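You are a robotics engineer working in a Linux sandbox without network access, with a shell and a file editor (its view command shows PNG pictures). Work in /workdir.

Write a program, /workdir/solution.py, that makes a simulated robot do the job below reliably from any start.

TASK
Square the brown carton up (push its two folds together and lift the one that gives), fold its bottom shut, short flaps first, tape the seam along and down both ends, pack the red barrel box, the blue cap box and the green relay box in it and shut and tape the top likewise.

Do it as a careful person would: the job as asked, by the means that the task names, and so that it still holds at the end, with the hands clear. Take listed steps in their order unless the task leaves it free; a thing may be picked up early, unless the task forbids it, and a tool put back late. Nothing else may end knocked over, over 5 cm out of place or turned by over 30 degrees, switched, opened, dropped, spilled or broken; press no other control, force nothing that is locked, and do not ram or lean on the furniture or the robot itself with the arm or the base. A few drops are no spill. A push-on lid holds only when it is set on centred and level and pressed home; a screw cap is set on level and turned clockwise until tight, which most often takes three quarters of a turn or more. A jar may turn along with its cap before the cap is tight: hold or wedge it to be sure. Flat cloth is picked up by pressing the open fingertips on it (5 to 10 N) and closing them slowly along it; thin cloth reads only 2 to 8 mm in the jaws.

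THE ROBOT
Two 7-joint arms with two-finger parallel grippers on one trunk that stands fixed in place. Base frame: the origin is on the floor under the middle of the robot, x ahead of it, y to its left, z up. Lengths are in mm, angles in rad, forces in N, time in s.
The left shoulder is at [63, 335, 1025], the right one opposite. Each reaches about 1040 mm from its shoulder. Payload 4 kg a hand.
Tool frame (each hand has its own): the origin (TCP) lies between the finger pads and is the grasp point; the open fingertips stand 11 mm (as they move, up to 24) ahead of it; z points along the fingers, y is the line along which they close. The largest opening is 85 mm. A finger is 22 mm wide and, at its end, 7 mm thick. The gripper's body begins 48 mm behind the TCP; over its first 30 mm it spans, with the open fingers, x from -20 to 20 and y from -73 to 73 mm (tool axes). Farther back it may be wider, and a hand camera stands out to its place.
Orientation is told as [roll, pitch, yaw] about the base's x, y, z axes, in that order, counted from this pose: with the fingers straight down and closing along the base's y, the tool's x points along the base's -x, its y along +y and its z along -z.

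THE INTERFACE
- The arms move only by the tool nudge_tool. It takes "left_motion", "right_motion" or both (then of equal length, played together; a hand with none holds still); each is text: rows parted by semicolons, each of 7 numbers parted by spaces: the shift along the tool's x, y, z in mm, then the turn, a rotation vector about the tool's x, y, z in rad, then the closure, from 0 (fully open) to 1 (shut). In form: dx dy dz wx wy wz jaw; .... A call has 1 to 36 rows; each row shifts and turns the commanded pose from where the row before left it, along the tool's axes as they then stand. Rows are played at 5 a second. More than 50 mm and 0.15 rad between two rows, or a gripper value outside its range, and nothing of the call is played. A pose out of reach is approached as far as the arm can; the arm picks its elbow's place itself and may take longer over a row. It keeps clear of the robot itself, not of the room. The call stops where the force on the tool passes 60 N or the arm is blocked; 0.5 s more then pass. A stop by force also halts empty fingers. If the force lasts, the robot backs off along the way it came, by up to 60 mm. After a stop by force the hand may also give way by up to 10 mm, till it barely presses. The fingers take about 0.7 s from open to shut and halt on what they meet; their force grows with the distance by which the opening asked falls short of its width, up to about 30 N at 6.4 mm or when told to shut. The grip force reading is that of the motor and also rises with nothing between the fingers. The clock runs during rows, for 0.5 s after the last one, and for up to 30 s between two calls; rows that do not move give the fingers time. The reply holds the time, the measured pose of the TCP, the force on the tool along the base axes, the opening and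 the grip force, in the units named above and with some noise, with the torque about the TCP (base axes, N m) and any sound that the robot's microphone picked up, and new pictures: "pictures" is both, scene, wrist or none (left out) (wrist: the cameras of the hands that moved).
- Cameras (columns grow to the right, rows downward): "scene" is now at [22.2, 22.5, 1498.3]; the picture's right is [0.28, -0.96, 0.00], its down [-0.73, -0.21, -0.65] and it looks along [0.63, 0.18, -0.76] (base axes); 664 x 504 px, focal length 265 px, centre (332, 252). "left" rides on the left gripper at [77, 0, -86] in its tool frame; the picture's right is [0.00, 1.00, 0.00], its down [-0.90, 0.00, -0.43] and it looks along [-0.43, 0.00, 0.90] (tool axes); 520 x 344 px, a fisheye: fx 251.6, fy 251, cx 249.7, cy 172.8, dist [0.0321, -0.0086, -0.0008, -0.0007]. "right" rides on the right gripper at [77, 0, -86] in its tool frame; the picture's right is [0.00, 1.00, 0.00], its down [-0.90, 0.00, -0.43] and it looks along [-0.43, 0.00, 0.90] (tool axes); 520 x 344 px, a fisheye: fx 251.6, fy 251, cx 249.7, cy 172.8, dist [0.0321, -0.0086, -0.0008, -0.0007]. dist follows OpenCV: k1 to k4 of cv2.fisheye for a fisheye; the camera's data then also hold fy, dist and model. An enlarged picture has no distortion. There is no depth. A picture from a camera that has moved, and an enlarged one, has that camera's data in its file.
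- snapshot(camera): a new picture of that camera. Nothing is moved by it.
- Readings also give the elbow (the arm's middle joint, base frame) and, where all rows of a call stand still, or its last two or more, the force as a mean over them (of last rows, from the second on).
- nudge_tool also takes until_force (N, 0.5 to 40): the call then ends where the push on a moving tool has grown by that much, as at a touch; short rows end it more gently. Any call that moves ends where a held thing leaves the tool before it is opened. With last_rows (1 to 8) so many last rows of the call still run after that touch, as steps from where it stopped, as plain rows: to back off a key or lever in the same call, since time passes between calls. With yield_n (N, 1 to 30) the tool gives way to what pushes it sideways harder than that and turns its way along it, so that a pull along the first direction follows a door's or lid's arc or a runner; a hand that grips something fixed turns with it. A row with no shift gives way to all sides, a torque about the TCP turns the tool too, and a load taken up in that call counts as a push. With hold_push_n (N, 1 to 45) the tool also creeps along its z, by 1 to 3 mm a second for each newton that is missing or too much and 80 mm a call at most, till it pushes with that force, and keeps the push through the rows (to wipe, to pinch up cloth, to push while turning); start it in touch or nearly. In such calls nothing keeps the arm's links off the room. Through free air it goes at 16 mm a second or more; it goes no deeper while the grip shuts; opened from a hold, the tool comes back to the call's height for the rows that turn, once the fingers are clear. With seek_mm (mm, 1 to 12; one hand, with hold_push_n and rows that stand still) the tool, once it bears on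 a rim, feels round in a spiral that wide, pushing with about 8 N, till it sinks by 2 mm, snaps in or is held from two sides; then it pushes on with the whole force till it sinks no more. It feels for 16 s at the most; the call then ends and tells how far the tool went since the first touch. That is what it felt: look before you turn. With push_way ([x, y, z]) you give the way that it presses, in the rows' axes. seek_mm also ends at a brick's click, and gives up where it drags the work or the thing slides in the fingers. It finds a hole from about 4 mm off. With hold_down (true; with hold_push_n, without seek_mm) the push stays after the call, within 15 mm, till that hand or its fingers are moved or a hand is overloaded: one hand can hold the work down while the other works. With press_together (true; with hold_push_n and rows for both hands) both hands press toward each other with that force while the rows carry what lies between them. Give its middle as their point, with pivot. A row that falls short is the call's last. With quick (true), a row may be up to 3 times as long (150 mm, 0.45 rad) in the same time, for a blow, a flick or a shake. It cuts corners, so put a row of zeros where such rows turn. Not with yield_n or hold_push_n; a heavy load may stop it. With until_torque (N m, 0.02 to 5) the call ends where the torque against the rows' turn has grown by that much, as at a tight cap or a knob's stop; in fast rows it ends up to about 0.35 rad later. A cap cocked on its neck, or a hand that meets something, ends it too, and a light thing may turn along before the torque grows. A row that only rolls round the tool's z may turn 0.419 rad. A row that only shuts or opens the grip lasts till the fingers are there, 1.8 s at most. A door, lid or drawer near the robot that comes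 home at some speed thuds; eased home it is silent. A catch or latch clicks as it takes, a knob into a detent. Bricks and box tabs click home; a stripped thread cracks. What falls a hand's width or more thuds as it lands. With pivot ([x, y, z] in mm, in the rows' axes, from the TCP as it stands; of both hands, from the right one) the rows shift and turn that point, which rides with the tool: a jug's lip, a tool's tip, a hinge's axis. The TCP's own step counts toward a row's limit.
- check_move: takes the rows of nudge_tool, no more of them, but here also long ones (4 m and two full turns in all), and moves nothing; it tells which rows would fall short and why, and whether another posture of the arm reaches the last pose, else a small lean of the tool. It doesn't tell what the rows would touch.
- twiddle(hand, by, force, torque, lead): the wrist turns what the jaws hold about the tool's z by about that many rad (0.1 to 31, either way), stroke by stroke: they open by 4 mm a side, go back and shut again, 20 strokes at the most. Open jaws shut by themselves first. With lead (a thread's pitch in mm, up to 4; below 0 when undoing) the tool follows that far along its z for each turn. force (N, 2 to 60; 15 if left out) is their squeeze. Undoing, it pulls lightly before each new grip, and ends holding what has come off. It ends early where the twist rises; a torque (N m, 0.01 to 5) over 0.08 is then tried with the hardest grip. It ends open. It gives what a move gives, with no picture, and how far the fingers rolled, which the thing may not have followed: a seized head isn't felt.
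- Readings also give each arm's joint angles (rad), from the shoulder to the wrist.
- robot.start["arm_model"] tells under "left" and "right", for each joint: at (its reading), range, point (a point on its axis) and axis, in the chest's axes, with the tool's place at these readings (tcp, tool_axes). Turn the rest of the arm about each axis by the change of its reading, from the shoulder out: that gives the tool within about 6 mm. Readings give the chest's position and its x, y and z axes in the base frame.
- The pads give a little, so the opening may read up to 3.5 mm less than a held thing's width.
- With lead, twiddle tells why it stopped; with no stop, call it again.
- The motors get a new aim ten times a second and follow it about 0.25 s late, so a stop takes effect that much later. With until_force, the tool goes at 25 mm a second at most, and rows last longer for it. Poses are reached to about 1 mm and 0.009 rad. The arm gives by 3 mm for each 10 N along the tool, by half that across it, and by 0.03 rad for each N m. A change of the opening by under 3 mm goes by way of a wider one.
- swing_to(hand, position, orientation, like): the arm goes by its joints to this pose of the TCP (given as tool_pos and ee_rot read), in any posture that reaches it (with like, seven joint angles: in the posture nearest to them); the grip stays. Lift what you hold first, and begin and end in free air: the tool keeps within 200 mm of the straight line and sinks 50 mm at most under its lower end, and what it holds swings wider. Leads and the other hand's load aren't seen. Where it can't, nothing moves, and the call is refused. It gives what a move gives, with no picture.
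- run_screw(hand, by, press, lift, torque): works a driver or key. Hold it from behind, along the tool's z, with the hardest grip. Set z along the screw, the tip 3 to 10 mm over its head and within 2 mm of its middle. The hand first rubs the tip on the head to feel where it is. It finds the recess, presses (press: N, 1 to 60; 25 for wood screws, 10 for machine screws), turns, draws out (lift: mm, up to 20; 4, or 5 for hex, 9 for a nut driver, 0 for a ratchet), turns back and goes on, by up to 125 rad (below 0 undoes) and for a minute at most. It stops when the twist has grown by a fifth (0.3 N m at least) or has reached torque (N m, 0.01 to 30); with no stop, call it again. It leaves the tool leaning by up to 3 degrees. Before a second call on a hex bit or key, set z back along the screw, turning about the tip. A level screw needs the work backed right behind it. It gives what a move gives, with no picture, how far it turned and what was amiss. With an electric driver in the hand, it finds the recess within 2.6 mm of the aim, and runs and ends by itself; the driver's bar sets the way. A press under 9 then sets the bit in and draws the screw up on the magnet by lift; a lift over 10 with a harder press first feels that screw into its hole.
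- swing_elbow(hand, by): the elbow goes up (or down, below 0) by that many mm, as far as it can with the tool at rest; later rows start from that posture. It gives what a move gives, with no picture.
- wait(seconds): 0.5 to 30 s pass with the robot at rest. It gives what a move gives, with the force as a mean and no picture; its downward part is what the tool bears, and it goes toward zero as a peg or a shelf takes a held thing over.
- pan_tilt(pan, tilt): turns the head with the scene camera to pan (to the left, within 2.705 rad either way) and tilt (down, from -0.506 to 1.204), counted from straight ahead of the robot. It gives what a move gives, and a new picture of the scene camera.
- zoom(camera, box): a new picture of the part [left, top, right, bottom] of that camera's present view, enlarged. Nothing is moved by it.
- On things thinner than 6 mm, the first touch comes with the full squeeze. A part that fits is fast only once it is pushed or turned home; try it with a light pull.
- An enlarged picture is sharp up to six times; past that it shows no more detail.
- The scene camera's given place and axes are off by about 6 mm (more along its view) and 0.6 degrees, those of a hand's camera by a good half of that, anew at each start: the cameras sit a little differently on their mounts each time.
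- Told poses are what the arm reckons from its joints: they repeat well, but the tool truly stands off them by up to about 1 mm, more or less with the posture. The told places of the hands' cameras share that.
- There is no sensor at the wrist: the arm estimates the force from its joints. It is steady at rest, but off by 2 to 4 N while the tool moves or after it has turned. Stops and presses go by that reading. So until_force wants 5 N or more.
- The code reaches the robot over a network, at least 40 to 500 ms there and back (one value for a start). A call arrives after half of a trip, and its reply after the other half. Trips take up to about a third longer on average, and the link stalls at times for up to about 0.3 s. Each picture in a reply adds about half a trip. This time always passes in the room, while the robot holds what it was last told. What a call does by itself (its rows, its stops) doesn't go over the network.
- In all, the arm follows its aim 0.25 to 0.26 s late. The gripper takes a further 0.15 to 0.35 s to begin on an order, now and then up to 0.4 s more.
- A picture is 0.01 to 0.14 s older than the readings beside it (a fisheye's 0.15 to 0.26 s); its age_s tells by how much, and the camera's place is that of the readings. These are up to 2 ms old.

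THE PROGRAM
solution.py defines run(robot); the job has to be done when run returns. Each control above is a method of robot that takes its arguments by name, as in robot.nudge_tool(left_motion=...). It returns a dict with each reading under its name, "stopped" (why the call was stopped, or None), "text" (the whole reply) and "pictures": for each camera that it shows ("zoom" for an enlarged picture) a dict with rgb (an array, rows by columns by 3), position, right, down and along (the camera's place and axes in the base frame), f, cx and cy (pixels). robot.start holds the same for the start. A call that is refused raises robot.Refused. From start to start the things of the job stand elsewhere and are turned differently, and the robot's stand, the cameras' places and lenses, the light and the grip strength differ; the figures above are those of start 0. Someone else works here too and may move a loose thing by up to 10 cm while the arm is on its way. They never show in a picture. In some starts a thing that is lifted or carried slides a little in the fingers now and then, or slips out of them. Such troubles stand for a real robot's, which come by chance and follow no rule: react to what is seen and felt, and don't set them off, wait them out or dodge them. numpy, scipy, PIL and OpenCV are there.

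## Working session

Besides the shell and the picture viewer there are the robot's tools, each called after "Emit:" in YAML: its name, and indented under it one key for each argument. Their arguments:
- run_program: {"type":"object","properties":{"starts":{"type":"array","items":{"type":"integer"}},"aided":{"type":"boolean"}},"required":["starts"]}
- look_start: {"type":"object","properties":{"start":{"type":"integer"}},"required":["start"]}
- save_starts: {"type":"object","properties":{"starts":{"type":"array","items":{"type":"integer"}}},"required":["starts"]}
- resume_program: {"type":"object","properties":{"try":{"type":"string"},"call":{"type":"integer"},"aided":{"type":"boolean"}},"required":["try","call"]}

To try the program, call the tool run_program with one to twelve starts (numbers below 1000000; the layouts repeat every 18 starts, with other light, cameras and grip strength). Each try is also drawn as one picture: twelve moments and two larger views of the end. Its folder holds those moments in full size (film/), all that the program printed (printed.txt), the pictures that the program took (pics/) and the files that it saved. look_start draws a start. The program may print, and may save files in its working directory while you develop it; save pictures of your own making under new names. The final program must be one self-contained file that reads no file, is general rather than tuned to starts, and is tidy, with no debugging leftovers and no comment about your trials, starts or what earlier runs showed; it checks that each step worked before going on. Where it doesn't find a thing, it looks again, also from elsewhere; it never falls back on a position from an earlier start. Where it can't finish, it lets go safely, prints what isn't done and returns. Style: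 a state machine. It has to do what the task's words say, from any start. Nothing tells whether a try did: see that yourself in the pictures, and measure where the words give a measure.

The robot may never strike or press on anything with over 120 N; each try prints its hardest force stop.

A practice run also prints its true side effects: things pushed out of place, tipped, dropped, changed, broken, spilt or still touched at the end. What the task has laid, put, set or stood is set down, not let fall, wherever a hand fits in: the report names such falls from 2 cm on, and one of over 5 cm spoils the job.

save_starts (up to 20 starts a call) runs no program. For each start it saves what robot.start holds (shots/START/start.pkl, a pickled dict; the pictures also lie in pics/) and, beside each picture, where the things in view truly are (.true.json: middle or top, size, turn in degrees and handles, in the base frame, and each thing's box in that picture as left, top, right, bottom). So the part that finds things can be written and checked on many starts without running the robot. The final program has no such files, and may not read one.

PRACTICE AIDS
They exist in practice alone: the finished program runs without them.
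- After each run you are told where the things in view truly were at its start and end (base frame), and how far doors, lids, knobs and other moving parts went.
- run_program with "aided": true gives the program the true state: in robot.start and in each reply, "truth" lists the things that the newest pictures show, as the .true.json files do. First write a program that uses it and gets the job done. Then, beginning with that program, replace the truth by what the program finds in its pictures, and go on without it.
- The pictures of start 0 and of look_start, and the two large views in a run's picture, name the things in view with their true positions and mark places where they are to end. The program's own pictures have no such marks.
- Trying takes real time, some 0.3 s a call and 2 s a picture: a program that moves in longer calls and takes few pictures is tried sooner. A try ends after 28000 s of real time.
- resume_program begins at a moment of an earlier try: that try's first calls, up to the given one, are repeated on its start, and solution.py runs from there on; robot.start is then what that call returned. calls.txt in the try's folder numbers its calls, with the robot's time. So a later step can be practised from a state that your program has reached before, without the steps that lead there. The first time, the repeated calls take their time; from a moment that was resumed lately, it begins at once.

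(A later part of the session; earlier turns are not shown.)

View /workdir/runs/107_start9001/film.png

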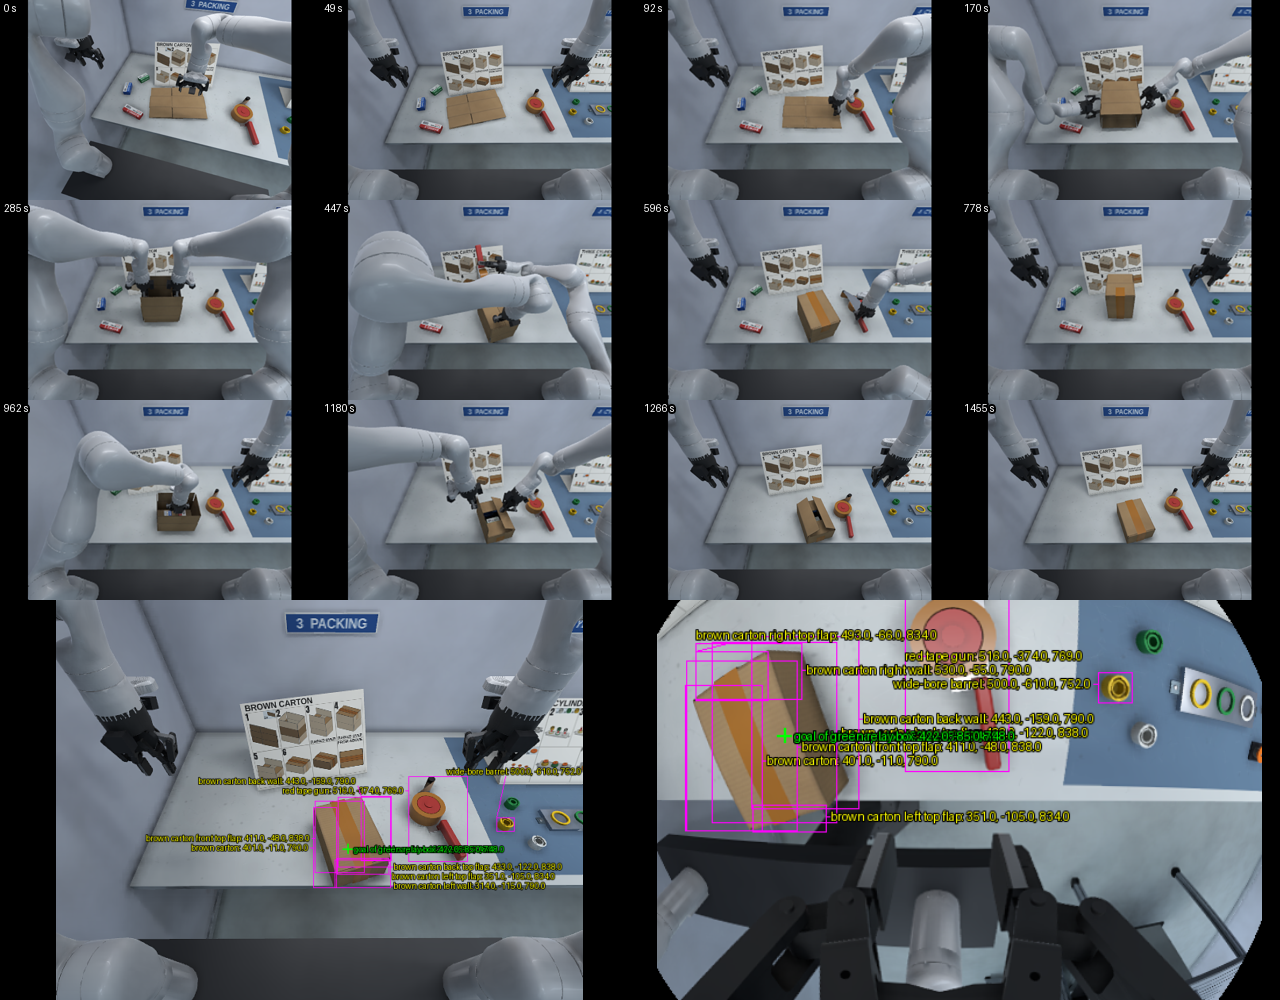

